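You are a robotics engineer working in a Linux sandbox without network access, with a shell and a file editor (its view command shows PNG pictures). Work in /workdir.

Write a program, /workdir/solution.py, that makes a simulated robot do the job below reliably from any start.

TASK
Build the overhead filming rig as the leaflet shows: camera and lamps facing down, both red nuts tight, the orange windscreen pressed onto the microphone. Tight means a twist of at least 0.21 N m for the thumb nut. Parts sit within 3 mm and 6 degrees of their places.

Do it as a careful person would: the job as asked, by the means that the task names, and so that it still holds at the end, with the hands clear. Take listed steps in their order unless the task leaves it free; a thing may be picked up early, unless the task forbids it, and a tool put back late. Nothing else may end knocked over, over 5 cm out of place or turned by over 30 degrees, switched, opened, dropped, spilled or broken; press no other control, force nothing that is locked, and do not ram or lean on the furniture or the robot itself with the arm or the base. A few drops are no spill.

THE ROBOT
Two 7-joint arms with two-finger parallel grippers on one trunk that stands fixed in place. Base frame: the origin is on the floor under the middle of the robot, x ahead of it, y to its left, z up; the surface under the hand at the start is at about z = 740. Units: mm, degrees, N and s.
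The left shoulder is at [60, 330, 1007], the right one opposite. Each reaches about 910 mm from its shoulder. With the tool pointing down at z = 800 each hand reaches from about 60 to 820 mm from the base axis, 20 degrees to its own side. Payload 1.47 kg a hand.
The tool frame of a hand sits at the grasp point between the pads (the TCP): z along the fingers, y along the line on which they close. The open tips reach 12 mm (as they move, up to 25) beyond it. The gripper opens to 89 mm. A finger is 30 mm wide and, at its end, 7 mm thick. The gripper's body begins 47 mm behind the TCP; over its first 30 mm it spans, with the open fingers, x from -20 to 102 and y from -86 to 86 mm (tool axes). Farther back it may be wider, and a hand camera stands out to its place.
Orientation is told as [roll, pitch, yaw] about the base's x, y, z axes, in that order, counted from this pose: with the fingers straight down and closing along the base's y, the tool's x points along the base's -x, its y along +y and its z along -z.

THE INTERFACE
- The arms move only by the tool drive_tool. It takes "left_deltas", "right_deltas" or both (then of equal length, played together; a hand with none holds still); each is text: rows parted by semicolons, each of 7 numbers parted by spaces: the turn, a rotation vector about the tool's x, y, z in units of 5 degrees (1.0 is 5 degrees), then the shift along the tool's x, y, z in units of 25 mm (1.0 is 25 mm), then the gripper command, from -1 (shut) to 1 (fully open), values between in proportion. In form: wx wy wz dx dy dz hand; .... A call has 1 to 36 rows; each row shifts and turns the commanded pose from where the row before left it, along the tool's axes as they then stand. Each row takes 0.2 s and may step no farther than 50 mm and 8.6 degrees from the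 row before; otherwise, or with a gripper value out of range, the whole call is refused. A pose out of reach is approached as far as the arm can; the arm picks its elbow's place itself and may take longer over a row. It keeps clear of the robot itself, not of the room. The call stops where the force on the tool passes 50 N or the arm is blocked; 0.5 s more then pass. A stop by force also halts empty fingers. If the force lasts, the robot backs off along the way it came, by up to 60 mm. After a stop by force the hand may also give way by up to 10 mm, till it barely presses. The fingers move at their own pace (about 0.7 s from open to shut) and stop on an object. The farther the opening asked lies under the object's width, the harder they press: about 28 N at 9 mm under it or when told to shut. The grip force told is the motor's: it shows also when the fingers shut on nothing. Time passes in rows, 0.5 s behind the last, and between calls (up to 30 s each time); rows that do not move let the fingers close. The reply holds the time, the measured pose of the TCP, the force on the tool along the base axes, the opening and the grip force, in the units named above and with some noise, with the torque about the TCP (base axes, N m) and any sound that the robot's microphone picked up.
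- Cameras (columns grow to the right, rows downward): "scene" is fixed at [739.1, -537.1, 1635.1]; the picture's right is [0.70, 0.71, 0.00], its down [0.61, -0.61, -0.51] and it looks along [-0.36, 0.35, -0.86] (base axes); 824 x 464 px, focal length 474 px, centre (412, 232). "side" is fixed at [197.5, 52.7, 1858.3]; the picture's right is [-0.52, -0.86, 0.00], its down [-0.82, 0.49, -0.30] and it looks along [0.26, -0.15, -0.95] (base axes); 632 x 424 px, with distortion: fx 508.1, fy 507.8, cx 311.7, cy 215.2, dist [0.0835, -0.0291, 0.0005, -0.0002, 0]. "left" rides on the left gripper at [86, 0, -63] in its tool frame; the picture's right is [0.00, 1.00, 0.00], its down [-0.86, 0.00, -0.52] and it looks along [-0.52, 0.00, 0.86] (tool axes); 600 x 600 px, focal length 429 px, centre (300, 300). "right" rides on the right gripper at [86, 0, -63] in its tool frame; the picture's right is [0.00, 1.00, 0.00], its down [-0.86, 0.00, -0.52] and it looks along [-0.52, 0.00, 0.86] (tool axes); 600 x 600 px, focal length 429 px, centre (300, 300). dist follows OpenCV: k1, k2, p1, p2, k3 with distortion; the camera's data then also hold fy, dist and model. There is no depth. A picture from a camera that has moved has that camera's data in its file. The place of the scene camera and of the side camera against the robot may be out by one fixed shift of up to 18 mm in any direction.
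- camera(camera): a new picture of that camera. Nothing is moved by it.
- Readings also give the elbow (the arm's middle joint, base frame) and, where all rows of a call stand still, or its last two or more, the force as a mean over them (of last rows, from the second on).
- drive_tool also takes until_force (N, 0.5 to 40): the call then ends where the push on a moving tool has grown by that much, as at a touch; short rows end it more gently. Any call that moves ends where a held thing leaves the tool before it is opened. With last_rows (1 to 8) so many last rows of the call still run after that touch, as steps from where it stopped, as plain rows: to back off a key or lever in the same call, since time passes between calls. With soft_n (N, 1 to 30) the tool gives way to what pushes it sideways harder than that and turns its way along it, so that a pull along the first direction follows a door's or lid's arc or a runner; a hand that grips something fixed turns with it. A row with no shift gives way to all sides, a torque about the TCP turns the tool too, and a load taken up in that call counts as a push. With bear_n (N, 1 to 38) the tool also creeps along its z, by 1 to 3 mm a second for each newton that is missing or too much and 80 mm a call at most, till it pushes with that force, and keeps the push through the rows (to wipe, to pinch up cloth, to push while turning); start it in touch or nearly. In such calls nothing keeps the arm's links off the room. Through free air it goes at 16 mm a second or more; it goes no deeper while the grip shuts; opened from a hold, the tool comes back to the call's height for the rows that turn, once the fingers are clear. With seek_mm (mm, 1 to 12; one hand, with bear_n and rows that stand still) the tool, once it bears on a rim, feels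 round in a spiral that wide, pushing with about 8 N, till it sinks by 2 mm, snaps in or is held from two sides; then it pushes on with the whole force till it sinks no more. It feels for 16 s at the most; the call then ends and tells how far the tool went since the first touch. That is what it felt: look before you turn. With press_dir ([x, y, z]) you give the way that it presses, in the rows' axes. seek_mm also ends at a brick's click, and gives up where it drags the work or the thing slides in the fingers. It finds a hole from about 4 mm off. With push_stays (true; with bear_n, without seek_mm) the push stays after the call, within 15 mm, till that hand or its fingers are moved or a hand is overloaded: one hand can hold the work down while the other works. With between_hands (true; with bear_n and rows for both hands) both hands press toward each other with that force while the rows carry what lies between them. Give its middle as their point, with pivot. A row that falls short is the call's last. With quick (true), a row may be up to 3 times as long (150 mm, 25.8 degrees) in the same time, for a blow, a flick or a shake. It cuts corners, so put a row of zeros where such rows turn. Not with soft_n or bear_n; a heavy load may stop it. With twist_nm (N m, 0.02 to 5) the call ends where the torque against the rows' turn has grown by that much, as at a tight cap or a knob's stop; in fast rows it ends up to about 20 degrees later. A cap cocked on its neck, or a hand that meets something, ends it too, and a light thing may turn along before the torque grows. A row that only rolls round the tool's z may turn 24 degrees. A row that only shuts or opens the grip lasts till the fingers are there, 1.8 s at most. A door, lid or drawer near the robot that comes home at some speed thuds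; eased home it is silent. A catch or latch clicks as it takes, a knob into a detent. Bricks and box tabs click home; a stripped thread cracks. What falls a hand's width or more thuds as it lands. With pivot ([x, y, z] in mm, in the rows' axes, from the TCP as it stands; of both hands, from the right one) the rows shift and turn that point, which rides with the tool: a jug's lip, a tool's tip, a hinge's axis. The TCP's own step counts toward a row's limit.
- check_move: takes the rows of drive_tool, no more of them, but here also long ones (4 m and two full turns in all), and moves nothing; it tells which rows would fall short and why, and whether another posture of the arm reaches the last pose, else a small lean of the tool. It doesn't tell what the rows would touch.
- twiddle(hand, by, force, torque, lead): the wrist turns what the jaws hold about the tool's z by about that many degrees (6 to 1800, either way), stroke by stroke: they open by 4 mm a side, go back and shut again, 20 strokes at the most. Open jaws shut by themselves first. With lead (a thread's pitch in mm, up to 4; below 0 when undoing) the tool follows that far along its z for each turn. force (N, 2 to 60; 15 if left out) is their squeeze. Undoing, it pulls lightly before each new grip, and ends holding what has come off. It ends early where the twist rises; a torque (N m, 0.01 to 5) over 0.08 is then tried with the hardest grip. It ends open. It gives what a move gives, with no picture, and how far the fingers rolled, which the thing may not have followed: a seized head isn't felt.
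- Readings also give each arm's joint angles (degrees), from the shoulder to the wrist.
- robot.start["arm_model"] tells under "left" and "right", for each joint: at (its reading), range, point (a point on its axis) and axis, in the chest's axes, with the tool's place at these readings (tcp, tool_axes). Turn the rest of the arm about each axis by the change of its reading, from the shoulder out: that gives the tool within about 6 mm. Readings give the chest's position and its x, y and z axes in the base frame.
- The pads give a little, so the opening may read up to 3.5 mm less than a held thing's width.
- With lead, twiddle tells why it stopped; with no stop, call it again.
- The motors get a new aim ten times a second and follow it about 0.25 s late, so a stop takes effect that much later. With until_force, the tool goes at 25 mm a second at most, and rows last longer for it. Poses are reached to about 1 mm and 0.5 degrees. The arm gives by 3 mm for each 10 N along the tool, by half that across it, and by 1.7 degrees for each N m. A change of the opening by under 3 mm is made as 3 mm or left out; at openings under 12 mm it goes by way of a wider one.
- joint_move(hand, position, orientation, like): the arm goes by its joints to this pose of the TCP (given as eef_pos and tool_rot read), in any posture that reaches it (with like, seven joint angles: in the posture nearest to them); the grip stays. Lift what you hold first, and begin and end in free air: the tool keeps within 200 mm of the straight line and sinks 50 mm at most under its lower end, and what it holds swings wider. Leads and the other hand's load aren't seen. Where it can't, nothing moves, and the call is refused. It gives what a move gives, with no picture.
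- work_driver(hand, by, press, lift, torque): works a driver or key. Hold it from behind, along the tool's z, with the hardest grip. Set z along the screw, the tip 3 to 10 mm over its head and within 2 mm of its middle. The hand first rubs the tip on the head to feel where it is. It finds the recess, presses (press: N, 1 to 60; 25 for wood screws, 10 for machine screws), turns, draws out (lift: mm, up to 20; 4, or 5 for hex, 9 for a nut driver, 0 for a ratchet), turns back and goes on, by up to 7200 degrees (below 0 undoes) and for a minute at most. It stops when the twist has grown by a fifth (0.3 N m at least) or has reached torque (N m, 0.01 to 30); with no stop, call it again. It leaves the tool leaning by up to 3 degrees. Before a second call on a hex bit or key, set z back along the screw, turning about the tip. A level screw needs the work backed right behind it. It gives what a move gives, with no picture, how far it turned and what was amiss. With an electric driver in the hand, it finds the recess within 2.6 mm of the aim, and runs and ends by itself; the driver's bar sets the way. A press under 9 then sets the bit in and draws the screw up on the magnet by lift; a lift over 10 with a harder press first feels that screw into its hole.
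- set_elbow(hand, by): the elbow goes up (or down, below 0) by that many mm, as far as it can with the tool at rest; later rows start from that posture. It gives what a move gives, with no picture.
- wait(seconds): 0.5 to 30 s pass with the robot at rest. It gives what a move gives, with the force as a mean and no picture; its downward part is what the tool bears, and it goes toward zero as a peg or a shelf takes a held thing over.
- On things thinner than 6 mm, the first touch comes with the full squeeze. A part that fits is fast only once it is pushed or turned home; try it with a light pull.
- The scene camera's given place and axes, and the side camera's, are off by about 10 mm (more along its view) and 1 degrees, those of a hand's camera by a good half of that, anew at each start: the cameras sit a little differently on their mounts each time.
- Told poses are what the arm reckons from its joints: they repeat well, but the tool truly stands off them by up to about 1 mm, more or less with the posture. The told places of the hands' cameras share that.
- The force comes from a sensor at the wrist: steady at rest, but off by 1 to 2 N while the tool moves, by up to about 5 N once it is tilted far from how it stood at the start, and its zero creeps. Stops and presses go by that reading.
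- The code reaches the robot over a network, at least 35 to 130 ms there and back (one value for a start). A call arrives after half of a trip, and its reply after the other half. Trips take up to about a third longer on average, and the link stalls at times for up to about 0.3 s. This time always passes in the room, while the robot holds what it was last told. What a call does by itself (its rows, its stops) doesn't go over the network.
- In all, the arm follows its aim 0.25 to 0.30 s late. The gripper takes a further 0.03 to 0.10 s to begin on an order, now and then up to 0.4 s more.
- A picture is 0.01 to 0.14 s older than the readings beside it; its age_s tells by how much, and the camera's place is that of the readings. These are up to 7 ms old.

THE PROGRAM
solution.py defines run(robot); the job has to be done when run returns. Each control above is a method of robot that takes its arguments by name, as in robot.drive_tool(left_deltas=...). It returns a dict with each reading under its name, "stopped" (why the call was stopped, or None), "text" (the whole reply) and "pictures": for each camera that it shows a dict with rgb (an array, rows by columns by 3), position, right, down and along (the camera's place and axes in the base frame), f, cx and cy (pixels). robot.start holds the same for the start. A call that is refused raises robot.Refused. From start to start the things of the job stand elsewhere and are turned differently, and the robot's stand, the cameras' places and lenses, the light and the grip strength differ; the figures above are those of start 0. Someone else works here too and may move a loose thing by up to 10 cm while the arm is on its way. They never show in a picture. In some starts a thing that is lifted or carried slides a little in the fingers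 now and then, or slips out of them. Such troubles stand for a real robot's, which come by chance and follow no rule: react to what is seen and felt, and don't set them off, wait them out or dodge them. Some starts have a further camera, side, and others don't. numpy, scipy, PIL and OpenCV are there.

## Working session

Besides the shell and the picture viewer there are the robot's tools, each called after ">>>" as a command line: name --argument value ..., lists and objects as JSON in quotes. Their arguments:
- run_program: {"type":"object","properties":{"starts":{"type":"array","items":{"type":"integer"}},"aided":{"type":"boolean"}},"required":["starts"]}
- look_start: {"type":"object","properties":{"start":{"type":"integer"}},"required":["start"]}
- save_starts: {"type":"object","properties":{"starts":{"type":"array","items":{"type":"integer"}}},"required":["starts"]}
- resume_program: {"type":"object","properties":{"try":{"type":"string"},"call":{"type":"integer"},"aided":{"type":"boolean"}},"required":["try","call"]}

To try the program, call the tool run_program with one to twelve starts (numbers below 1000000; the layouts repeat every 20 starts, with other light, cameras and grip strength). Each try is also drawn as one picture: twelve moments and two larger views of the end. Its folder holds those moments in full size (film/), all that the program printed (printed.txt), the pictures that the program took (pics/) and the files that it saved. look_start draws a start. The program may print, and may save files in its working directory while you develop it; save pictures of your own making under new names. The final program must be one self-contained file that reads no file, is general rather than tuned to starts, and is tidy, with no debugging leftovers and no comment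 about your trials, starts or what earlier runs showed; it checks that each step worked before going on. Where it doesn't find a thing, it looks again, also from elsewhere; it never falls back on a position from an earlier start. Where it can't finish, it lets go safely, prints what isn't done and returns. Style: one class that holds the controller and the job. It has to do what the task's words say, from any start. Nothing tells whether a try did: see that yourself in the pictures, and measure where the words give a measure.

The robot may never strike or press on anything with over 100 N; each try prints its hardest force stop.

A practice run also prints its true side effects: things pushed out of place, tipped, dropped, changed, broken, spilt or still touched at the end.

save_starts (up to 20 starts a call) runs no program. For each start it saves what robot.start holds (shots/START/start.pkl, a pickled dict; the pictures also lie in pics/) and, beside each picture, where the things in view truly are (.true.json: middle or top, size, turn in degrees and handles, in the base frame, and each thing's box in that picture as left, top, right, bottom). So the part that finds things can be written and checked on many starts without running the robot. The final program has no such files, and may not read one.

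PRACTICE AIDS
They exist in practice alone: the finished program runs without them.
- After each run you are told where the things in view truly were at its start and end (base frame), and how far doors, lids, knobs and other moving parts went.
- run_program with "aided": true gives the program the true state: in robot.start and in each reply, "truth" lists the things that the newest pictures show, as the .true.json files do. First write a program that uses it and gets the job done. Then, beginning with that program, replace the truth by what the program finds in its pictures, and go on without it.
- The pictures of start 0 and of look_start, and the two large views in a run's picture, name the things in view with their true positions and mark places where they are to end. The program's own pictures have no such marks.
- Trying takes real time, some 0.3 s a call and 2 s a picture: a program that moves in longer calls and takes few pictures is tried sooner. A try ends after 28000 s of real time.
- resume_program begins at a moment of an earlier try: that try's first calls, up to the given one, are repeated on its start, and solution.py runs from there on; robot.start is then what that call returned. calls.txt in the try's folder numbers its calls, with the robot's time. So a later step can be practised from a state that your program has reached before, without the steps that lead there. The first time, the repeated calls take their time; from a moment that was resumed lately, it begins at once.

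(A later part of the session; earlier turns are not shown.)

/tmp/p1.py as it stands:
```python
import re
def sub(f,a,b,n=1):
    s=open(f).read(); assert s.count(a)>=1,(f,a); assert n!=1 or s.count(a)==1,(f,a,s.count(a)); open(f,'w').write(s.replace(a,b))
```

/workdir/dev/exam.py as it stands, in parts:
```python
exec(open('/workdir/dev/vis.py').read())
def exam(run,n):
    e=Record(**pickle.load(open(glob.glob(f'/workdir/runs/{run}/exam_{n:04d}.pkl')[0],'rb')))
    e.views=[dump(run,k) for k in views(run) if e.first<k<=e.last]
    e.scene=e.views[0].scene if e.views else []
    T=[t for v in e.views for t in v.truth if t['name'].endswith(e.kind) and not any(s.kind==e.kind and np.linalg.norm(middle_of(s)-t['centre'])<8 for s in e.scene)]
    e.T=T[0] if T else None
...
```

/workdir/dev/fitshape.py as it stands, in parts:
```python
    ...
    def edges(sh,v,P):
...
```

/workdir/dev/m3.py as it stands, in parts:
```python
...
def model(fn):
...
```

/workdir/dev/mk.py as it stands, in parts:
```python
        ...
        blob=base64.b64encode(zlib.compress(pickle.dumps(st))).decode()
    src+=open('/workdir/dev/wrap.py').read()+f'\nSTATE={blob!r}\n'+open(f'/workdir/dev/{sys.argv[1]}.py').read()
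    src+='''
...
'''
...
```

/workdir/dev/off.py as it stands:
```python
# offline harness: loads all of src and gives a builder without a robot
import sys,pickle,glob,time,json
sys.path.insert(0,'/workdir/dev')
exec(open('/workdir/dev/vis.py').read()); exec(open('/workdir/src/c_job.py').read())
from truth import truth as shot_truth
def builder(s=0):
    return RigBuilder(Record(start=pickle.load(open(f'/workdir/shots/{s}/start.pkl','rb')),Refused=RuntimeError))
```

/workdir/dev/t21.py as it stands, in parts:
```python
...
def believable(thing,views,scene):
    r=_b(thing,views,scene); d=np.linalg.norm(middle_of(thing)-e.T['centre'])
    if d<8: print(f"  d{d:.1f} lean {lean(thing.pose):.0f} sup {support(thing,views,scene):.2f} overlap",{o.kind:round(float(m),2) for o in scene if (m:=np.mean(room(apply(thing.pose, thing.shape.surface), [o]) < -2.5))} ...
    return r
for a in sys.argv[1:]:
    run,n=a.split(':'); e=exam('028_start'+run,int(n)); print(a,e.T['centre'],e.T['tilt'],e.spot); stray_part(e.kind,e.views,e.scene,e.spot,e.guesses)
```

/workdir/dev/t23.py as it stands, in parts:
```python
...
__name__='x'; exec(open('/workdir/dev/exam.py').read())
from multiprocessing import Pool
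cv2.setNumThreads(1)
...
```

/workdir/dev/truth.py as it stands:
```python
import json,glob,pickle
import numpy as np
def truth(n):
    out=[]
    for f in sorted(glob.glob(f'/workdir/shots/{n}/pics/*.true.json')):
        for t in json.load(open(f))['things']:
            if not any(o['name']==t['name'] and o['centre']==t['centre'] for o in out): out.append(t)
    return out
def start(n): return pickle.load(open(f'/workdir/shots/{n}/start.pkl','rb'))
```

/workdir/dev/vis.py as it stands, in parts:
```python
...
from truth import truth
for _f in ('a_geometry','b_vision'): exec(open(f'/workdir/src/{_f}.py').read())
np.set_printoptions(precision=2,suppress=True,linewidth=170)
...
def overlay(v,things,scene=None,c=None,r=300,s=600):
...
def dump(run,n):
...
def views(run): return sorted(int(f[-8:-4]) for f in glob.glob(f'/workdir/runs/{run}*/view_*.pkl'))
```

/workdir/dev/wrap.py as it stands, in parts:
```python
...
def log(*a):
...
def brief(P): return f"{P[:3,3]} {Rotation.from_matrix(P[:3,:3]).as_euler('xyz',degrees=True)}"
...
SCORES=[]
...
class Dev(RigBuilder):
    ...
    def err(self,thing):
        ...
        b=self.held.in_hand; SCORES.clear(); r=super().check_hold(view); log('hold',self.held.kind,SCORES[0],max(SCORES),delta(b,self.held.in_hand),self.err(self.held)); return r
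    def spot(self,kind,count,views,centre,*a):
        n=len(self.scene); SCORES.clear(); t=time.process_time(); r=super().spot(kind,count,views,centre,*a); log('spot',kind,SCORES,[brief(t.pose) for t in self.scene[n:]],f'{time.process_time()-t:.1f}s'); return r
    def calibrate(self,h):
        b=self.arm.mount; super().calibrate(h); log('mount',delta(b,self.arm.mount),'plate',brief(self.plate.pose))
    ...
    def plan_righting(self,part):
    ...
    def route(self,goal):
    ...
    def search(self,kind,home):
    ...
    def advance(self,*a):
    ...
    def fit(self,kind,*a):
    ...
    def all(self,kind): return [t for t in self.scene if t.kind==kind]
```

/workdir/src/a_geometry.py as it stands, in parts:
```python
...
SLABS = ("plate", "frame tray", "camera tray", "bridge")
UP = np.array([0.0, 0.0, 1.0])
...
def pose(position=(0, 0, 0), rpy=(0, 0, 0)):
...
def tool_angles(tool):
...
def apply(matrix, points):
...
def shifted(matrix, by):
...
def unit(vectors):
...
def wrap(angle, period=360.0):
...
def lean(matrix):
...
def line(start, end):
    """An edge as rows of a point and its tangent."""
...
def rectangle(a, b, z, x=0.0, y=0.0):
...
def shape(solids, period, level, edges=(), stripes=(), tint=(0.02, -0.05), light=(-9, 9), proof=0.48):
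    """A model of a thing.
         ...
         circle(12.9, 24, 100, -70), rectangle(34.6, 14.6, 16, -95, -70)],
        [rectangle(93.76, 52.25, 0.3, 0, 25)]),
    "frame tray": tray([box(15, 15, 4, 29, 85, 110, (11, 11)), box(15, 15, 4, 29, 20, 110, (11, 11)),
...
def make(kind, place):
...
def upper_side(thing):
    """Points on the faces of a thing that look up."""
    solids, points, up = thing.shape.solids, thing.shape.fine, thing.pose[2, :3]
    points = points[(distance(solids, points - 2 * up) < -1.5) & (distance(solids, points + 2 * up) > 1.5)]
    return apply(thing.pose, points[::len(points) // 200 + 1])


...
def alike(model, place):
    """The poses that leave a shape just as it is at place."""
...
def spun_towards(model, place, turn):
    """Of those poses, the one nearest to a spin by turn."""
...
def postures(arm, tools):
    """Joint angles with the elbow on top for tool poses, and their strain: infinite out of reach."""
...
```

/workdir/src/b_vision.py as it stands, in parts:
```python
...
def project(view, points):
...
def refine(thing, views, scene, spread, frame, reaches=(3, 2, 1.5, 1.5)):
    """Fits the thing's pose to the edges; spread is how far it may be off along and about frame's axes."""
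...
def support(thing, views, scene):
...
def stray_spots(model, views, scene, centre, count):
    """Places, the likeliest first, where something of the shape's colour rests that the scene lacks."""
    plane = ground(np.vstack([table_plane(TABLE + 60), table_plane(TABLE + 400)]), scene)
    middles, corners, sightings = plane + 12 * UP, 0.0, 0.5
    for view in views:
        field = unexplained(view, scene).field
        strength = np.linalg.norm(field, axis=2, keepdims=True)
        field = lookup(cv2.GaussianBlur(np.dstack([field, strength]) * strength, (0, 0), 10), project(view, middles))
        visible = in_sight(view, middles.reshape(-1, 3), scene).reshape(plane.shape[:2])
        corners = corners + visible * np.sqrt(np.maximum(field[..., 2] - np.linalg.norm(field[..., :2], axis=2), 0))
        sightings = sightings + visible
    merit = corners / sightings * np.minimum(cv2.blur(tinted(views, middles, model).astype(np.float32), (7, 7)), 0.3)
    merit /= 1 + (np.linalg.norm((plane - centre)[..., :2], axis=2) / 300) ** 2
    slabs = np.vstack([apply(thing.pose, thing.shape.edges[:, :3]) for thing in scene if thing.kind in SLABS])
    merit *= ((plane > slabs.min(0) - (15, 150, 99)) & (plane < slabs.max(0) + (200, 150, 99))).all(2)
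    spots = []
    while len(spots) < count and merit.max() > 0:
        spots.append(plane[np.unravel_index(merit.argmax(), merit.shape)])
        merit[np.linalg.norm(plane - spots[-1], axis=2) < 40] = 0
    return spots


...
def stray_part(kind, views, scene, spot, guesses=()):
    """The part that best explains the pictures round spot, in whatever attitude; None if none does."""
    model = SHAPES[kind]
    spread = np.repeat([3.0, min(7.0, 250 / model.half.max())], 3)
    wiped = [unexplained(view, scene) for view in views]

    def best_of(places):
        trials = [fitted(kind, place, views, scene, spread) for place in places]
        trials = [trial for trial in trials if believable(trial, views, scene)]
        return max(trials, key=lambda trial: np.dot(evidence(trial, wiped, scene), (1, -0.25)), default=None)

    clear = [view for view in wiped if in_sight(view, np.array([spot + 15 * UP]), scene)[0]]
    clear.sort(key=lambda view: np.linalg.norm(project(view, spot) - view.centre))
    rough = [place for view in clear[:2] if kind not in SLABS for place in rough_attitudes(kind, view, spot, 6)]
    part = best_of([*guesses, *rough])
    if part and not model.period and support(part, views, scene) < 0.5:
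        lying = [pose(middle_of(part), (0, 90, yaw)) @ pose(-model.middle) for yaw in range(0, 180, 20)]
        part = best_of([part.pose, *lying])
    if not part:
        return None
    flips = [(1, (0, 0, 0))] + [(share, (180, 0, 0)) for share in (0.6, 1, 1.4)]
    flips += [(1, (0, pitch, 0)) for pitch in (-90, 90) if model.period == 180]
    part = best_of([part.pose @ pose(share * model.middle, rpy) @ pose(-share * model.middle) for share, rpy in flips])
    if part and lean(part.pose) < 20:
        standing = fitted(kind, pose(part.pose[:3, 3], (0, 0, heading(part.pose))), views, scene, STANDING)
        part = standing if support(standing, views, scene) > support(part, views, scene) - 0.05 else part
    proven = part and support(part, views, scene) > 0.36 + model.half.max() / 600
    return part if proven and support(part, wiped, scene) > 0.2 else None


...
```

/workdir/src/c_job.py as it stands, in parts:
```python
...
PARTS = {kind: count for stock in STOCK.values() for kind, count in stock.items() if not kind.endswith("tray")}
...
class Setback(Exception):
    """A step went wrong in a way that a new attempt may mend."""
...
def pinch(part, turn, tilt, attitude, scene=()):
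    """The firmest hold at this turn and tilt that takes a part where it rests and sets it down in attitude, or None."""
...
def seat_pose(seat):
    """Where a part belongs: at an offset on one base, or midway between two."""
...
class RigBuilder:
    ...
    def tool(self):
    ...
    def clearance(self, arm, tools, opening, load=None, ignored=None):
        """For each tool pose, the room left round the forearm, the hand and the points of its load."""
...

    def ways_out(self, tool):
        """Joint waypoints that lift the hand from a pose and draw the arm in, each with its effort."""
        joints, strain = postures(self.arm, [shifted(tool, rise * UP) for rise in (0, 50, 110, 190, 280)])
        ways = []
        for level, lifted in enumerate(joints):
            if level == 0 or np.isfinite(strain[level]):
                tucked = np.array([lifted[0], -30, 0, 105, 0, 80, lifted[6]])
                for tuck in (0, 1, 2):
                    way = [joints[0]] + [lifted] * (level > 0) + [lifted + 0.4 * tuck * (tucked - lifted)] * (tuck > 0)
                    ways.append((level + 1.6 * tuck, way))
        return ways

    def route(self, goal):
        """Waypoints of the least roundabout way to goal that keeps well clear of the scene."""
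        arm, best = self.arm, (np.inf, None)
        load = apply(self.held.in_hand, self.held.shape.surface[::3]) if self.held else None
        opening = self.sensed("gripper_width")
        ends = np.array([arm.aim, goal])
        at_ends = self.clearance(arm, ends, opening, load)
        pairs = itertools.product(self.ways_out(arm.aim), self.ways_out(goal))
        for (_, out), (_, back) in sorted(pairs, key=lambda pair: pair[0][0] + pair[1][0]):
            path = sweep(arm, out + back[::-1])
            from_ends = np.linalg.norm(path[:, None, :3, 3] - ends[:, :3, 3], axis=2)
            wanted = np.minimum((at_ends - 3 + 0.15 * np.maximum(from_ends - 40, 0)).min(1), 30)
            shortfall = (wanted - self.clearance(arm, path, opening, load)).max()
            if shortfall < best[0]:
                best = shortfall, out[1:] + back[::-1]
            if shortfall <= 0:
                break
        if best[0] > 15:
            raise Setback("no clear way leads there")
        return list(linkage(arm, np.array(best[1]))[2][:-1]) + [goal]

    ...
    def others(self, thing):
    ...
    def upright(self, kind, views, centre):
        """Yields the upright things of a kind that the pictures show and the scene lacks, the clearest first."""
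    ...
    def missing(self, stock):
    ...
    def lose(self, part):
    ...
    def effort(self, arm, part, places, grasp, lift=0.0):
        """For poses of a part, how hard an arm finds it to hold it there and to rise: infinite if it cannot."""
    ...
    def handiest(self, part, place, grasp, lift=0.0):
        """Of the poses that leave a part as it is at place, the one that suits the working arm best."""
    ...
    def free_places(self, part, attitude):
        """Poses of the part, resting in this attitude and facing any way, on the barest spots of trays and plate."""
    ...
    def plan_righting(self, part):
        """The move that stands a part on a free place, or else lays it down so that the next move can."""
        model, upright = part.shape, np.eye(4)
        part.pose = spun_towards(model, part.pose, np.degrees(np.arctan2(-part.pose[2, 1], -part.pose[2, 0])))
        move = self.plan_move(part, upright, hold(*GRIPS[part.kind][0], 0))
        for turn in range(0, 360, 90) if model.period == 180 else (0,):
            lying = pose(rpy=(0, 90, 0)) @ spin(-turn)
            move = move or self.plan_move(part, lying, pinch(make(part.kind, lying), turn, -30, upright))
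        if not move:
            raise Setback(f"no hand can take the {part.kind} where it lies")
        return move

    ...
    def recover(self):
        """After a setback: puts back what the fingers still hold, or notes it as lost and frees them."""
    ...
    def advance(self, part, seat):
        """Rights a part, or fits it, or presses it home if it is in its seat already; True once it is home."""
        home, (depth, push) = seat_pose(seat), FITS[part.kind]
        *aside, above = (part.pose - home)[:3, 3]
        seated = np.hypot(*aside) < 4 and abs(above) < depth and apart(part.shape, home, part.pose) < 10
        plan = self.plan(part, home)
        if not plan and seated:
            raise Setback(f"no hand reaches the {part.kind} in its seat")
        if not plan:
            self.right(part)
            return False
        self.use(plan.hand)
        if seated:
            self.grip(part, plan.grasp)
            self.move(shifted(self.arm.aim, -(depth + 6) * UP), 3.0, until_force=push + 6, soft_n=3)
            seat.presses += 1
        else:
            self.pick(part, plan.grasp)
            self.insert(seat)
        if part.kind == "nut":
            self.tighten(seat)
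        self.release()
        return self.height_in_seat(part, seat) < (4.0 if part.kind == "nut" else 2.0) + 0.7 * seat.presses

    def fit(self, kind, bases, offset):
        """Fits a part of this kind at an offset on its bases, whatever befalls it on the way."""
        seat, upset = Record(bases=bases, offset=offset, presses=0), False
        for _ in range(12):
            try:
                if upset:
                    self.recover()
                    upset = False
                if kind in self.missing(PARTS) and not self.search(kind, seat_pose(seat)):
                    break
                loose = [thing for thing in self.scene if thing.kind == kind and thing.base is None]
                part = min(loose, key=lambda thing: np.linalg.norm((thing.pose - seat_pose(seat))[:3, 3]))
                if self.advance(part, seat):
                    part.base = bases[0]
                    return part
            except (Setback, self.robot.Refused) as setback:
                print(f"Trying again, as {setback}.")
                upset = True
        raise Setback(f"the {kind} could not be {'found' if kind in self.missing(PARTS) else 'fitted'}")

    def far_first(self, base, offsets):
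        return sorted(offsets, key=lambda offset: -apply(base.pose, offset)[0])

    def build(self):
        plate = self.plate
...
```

```bash
cd /workdir; export OMP_NUM_THREADS=1; cat > /tmp/e.py <<'EOF'
exec(open('/tmp/p1.py').read())
A,B,C=[f'/workdir/src/{n}.py' for n in('a_geometry','b_vision','c_job')]
sub(B,"> 0.36 + model.half.max() / 600","> (0.5 if kind == \"post\" else 0.42)")
sub(B,"""    slabs = np.vstack([apply(thing.pose, thing.shape.edges[:, :3]) for thing in scene if thing.kind in SLABS])
    merit *= ((plane > slabs.min(0) - (15, 150, 99)) & (plane < slabs.max(0) + (200, 150, 99))).all(2)
""","""    slabs = np.vstack([apply(thing.pose, thing.shape.surface) for thing in scene if thing.kind in SLABS])[:, :2]
    merit *= ((plane[..., :2] > slabs.min(0) - (15, 150)) & (plane[..., :2] < slabs.max(0) + (200, 150))).all(2)
""")
sub('/workdir/dev/t23.py',"from multiprocessing","__name__='__main__'\nfrom multiprocessing")
EOF
python3 /tmp/e.py; time python3 dev/t23.py 028 21:1071 31:461 23:727 20:337 28:285
cat > dev/t24.py <<'EOF'
exec(open('/workdir/dev/off.py').read()); __name__='x'; exec(open('/workdir/dev/exam.py').read().split("\n",1)[1])
e=exam('028_start28',285); B=builder(28); B.scene=e.scene; B.plate=e.scene[0]; part=make('post',e.found); B.scene.append(part)
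print([(t.kind,t.pose[:3,3]) for t in B.scene]); print(part.pose)
part.pose = spun_towards(part.shape, part.pose, np.degrees(np.arctan2(-part.pose[2, 1], -part.pose[2, 0])))
att=np.eye(4); places=B.free_places(part,att); print(len(places))
for turn, tilt in itertools.product(range(0, 360, 90), np.arange(-180, 180, 7.5)):
    g=pinch(part,turn,tilt,att,B.others(part))
    if g:
        for arm in B.arms.values():
            P=np.array(alike(part.shape,part.pose)); T=P@g.pose
            print(turn,tilt,arm.hand,g.pose[:3,3],B.effort(arm,part,P,g),postures(arm,T)[1],postures(arm,T[:1])[0].round(),B.clearance(arm,T[:1],g.opening,ignored=part),B.effort(arm,part,places,g).min())
EOF
python3 dev/t24.py
```

```text
5
20:337nut 0.45+ | 21:1071lam 0.51+ | 23:727dif MISS | 28:285pos 0.79 | 31:461nut 0.61+
[('plate', array([628.69, -71.72, 755.67])), ('frame tray', array([597.16, 229.2 , 740.52])), ('bridge', array([551.2 , 348.95, 752.76])), ('post', array([659.23,  52.36, 754.86])), ('microphone', array([ 553.91, -168.28,  755.  ])), ('nut', array([482.87, 211.76, 744.21])), ('nut', array([484.3 , 144.02, 744.02])), ('camera tray', array([ 603.06, -388.31,  738.42])), ('recorder', array([563.15,  26.74, 754.99])), ('diffuser', array([ 596.49, -313.69,  743.41])), ('diffuser', array([ 598.33, -388.59,  743.41])), ('lamp', array([ 702.37, -386.04,  744.91])), ('lamp', array([ 700.39, -311.5 ,  745.14])), ('camera', array([ 497.2 , -336.28,  744.62])), ('battery', array([ 500.05, -451.2 ,  742.83])), ('windscreen', array([ 554.05, -168.81,  818.84])), ('post', array([ 618.31, -173.65,  769.45]))]
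[[  -0.45   -0.41    0.8   618.31]
 [   0.59    0.53    0.61 -173.65]
 [  -0.67    0.74    0.    769.45]
 [   0.      0.      0.      1.  ]]
216
numpy/_core/fromnumeric.py:3860: RuntimeWarning: Mean of empty slice.
  return _methods._mean(a, axis=axis, dtype=dtype,
numpy/_core/_methods.py:144: RuntimeWarning: invalid value encountered in scalar divide
  ret = ret.dtype.type(ret / rcount)
numpy/_core/fromnumeric.py:3860: RuntimeWarning: Mean of empty slice.
  return _methods._mean(a, axis=axis, dtype=dtype,
numpy/_core/_methods.py:144: RuntimeWarning: invalid value encountered in scalar divide
  ret = ret.dtype.type(ret / rcount)

real	0m25.870s
user	0m44.310s
sys	0m0.216s
```

```bash
cd /workdir; export OMP_NUM_THREADS=1; sed -i 's/points - 2 \* up) < -1.5) & (distance(solids, points + 2 \* up) > 1.5)\]/points - 2 * up) < -1.1) \& (distance(solids, points + 2 * up) > 1.1)]/' src/a_geometry.py; grep -n "2 \* up" src/a_geometry.py; cat >> dev/t21.py <<'EOF'
EOF
sed -i 's/stray_part(e.kind,e.views,e.scene,e.spot,e.guesses)/th=stray_part(e.kind,e.views,e.scene,e.spot,e.guesses); print(th and middle_of(th))/; s/print(f"  d{d:.1f}/print(r,f"{support(thing,[unexplained(v,scene) for v in views],scene):.2f}  d{d:.1f}/' dev/t21.py; python3 dev/t21.py 23:727
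```

```text
304:    points = points[(distance(solids, points - 2 * up) < -1.1) & (distance(solids, points + 2 * up) > 1.1)]
23:727 [564.0, 48.0, 929.0] 20 [552.    50.   923.95]
True 0.18  d0.8 lean 21 sup 0.83 overlap {'bridge': 0.1} True 0.0
True 0.18  d0.6 lean 21 sup 0.83 overlap {'bridge': 0.1} True 0.0
True 0.05  d4.6 lean 156 sup 0.28 overlap {'bridge': 0.1} True 0.07
True 0.04  d4.3 lean 158 sup 0.31 overlap {'bridge': 0.1} True 0.08
True 0.07  d4.6 lean 171 sup 0.31 overlap {'bridge': 0.09} True 0.05
None
```

```bash
cd /workdir; export OMP_NUM_THREADS=1; cat > /tmp/e.py <<'EOF'
exec(open('/tmp/p1.py').read())
A,B,C=[f'/workdir/src/{n}.py' for n in('a_geometry','b_vision','c_job')]
sub(B,"""    proven = part and support(part, views, scene) > (0.5 if kind == "post" else 0.42)
    return part if proven and support(part, wiped, scene) > 0.2 else None
""","""    score = support(part, views, scene) if part else 0
    likely = score > (0.5 if kind == "post" else 0.42) and support(part, wiped, scene) > 0.2
    return part if likely or score > 0.7 else None
""")
EOF
python3 /tmp/e.py; (time timeout 570 python3 dev/t23.py 028_start2[0-4]) 2>&1 | tail -5
```

```text
129

real	9m30.012s
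user	0m0.566s
sys	0m0.066s
```

```bash
cd /workdir; export OMP_NUM_THREADS=1; pkill -f t23.py; nohup python3 dev/t23.py 028 > /tmp/t23.out 2>&1 &
cd /workdir; dev/ls 028_start32 | tail -32 | cut -c1-170 | head -16
```

```text
SETBACK no clear way leads there
PLAN battery None 0.3s
RIGHT battery r w33/45 g0.9 -29>60 lean 179>90 at [543.4 293.2 751. ] 3s
SETBACK no clear way leads there
PLAN battery None 0.3s
RIGHT battery r w33/45 g0.9 -29>60 lean 179>90 at [543.4 293.2 751. ] 3s
SETBACK no clear way leads there
PLAN battery None 0.3s
RIGHT battery r w33/45 g0.9 -29>60 lean 179>90 at [543.4 293.2 751. ] 4s
SETBACK no clear way leads there
PLAN battery None 0.4s
RIGHT battery r w33/45 g0.9 -29>60 lean 179>90 at [543.4 293.2 751. ] 4s
SETBACK no clear way leads there
PLAN battery None 0.4s
RIGHT battery r w33/45 g0.9 -29>60 lean 179>90 at [543.4 293.2 751. ] 4s
SETBACK no clear way leads there
```

```bash
cd /workdir; export OMP_NUM_THREADS=1; cat > /tmp/e.py <<'EOF'
exec(open('/tmp/p1.py').read())
A,B,C=[f'/workdir/src/{n}.py' for n in('a_geometry','b_vision','c_job')]
s=open(C).read(); i=s.index("    def ways_out(self, tool):"); j=s.index("    def route(self, goal):")
s=s[:i]+'''    def ways_out(self, tool):
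        """Joint waypoints that back the hand off a pose, lift it and draw the arm in, each with its effort."""
        ways, first = [], postures(self.arm, [tool])[0][0]
        for back in (0, 90) if lean(tool) < 165 else (0,):
            start = shifted(tool, -back * unit(tool[:3, 2] * [1, 1, 0]))
            joints, strain = postures(self.arm, [shifted(start, rise * UP) for rise in (0, 50, 110, 190, 280)])
            for level, tuck in itertools.product(range(len(joints)), (0, 1, 2)):
                if back + level == 0 or np.isfinite(strain[level]):
                    lifted = joints[level]
                    tucked = lifted + 0.4 * tuck * ([lifted[0], -30, 0, 105, 0, 80, lifted[6]] - lifted)
                    legs = itertools.compress((joints[0], lifted, tucked), (back, level, tuck))
                    ways.append((back / 30 + level + 1.6 * tuck, [first, *legs]))
        return ways

'''+s[j:]
open(C,'w').write(s)
s=open(C).read(); i=s.index("    def fit(self, kind, bases, offset):"); j=s.index("    def far_first(")
s=s[:i]+'''    def fit(self, kind, bases, offset):
        """Fits a part of this kind at an offset on its bases, whatever befalls it on the way."""
        seat, upset, reasons = Record(bases=bases, offset=offset, presses=0), False, []
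        for _ in range(14):
            try:
                if upset:
                    self.recover()
                    upset = False
                if kind in self.missing(PARTS) and not self.search(kind, seat_pose(seat)):
                    break
                loose = [thing for thing in self.scene if thing.kind == kind and thing.base is None]
                part = min(loose, key=lambda thing: np.linalg.norm((thing.pose - seat_pose(seat))[:3, 3]))
                if self.advance(part, seat):
                    part.base = bases[0]
                    return part
            except (Setback, self.robot.Refused) as setback:
                upset = True
                reasons.append(str(setback))
                if reasons.count(reasons[-1]) == 5:
                    raise
                print(f"Trying again, as {setback}.")
        raise Setback(f"the {kind} could not be {'found' if kind in self.missing(PARTS) else 'fitted'}")

'''+s[j:]
open(C,'w').write(s)
sub(C,"""        if not move:
            raise Setback(f"no hand can take""","""        if not move:
            self.lose(part)
            raise Setback(f"no hand can take""")
sub(C,"abs(above) < depth and apart","abs(above) < depth - 2 and apart")
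sub('/workdir/dev/wrap.py',"""    def spot(self,kind,count,views,centre,*a):
        n=len(self.scene); SCORES.clear(); t=time.process_time(); r=super().spot(kind,count,views,centre,*a); log('spot',kind,SCORES,[brief(t.pose) for t in self.scene[n:]],f'{time.process_time()-t:.1f}s'); return r
""","""    def upright(self,kind,views,centre):
        SCORES.clear()
        for th in super().upright(kind,views,centre):
            log('spot',kind,SCORES,brief(th.pose),self.err(th)); yield th
""")
EOF
python3 /tmp/e.py; ls runs/028_start32/exam_* | tail -1; cat > dev/t24.py <<'EOF'
exec(open('/workdir/dev/off.py').read()); __name__='x'; exec(open('/workdir/dev/exam.py').read().split("\n",1)[1])
n=int(sorted(glob.glob('runs/028_start32/exam_*'))[-1][-8:-4])
e=exam('028_start32',n); B=builder(32); B.scene=e.scene; B.plate=e.scene[0]; part=make(e.kind,e.found); B.scene.append(part)
m=B.plan_righting(part); B.arm=B.arms[m.hand]; B.arm.aim=B.arm.rest; B.reading={f'{m.hand}_gripper_width':m.grasp.opening}
part.pose=B.handiest(part,part.pose,m.grasp); g=shifted(part.pose@m.grasp.pose,45*UP); t=time.time()
print(part.pose[:3,3],g[:3,3],tool_angles(g)); r=B.route(g); print([w[:3,3].round() for w in r],time.time()-t)
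EOF
python3 dev/t24.py
```

```text
runs/028_start32/exam_1433.pkl
[576.79 -41.89 785.1 ] [557.47 -34.8  829.96] [ -0.07 -29.44 -20.11]
[array([473.,  -4., 880.]), array([473.,  -4., 830.]), array([557., -35., 830.])] 1.6694302558898926
```

```bash
cd /workdir; export OMP_NUM_THREADS=1; cat > /tmp/e.py <<'EOF'
exec(open('/tmp/p1.py').read())
A,B,C=[f'/workdir/src/{n}.py' for n in('a_geometry','b_vision','c_job')]
sub(A,"[rectangle(93.76, 52.25, 0.3, 0, 25)]),","[rectangle(93.76, 52.25, 0.3, 0, 25), line((-7, 25, 0.3), (7, 25, 0.3)), line((0, 18, 0.3), (0, 32, 0.3))]),")
EOF
python3 /tmp/e.py; python3 dev/mk.py e1; cat > dev/t25.py <<'EOF'
exec(open('/workdir/dev/vis.py').read())
ims=[]
for run in ('028_start20','028_start28','028_start31'):
    for n in views(run)[2:3]:
        v=dump(run,n); p=make('plate',v.scene[0].pose); refine(p,[v],[],[10,10,15,1.5,1.5,3],p.pose,(10,7,5,5,3,2,1.5))
        ims.append(overlay(v,[p],[],c=np.round(project(v,apply(p.pose,(0,25,0)))),r=25,s=350))
cv2.imwrite('/workdir/v/o.png',np.hstack(ims)[...,::-1])
EOF
python3 dev/t25.py
```

```text
(no output)
```

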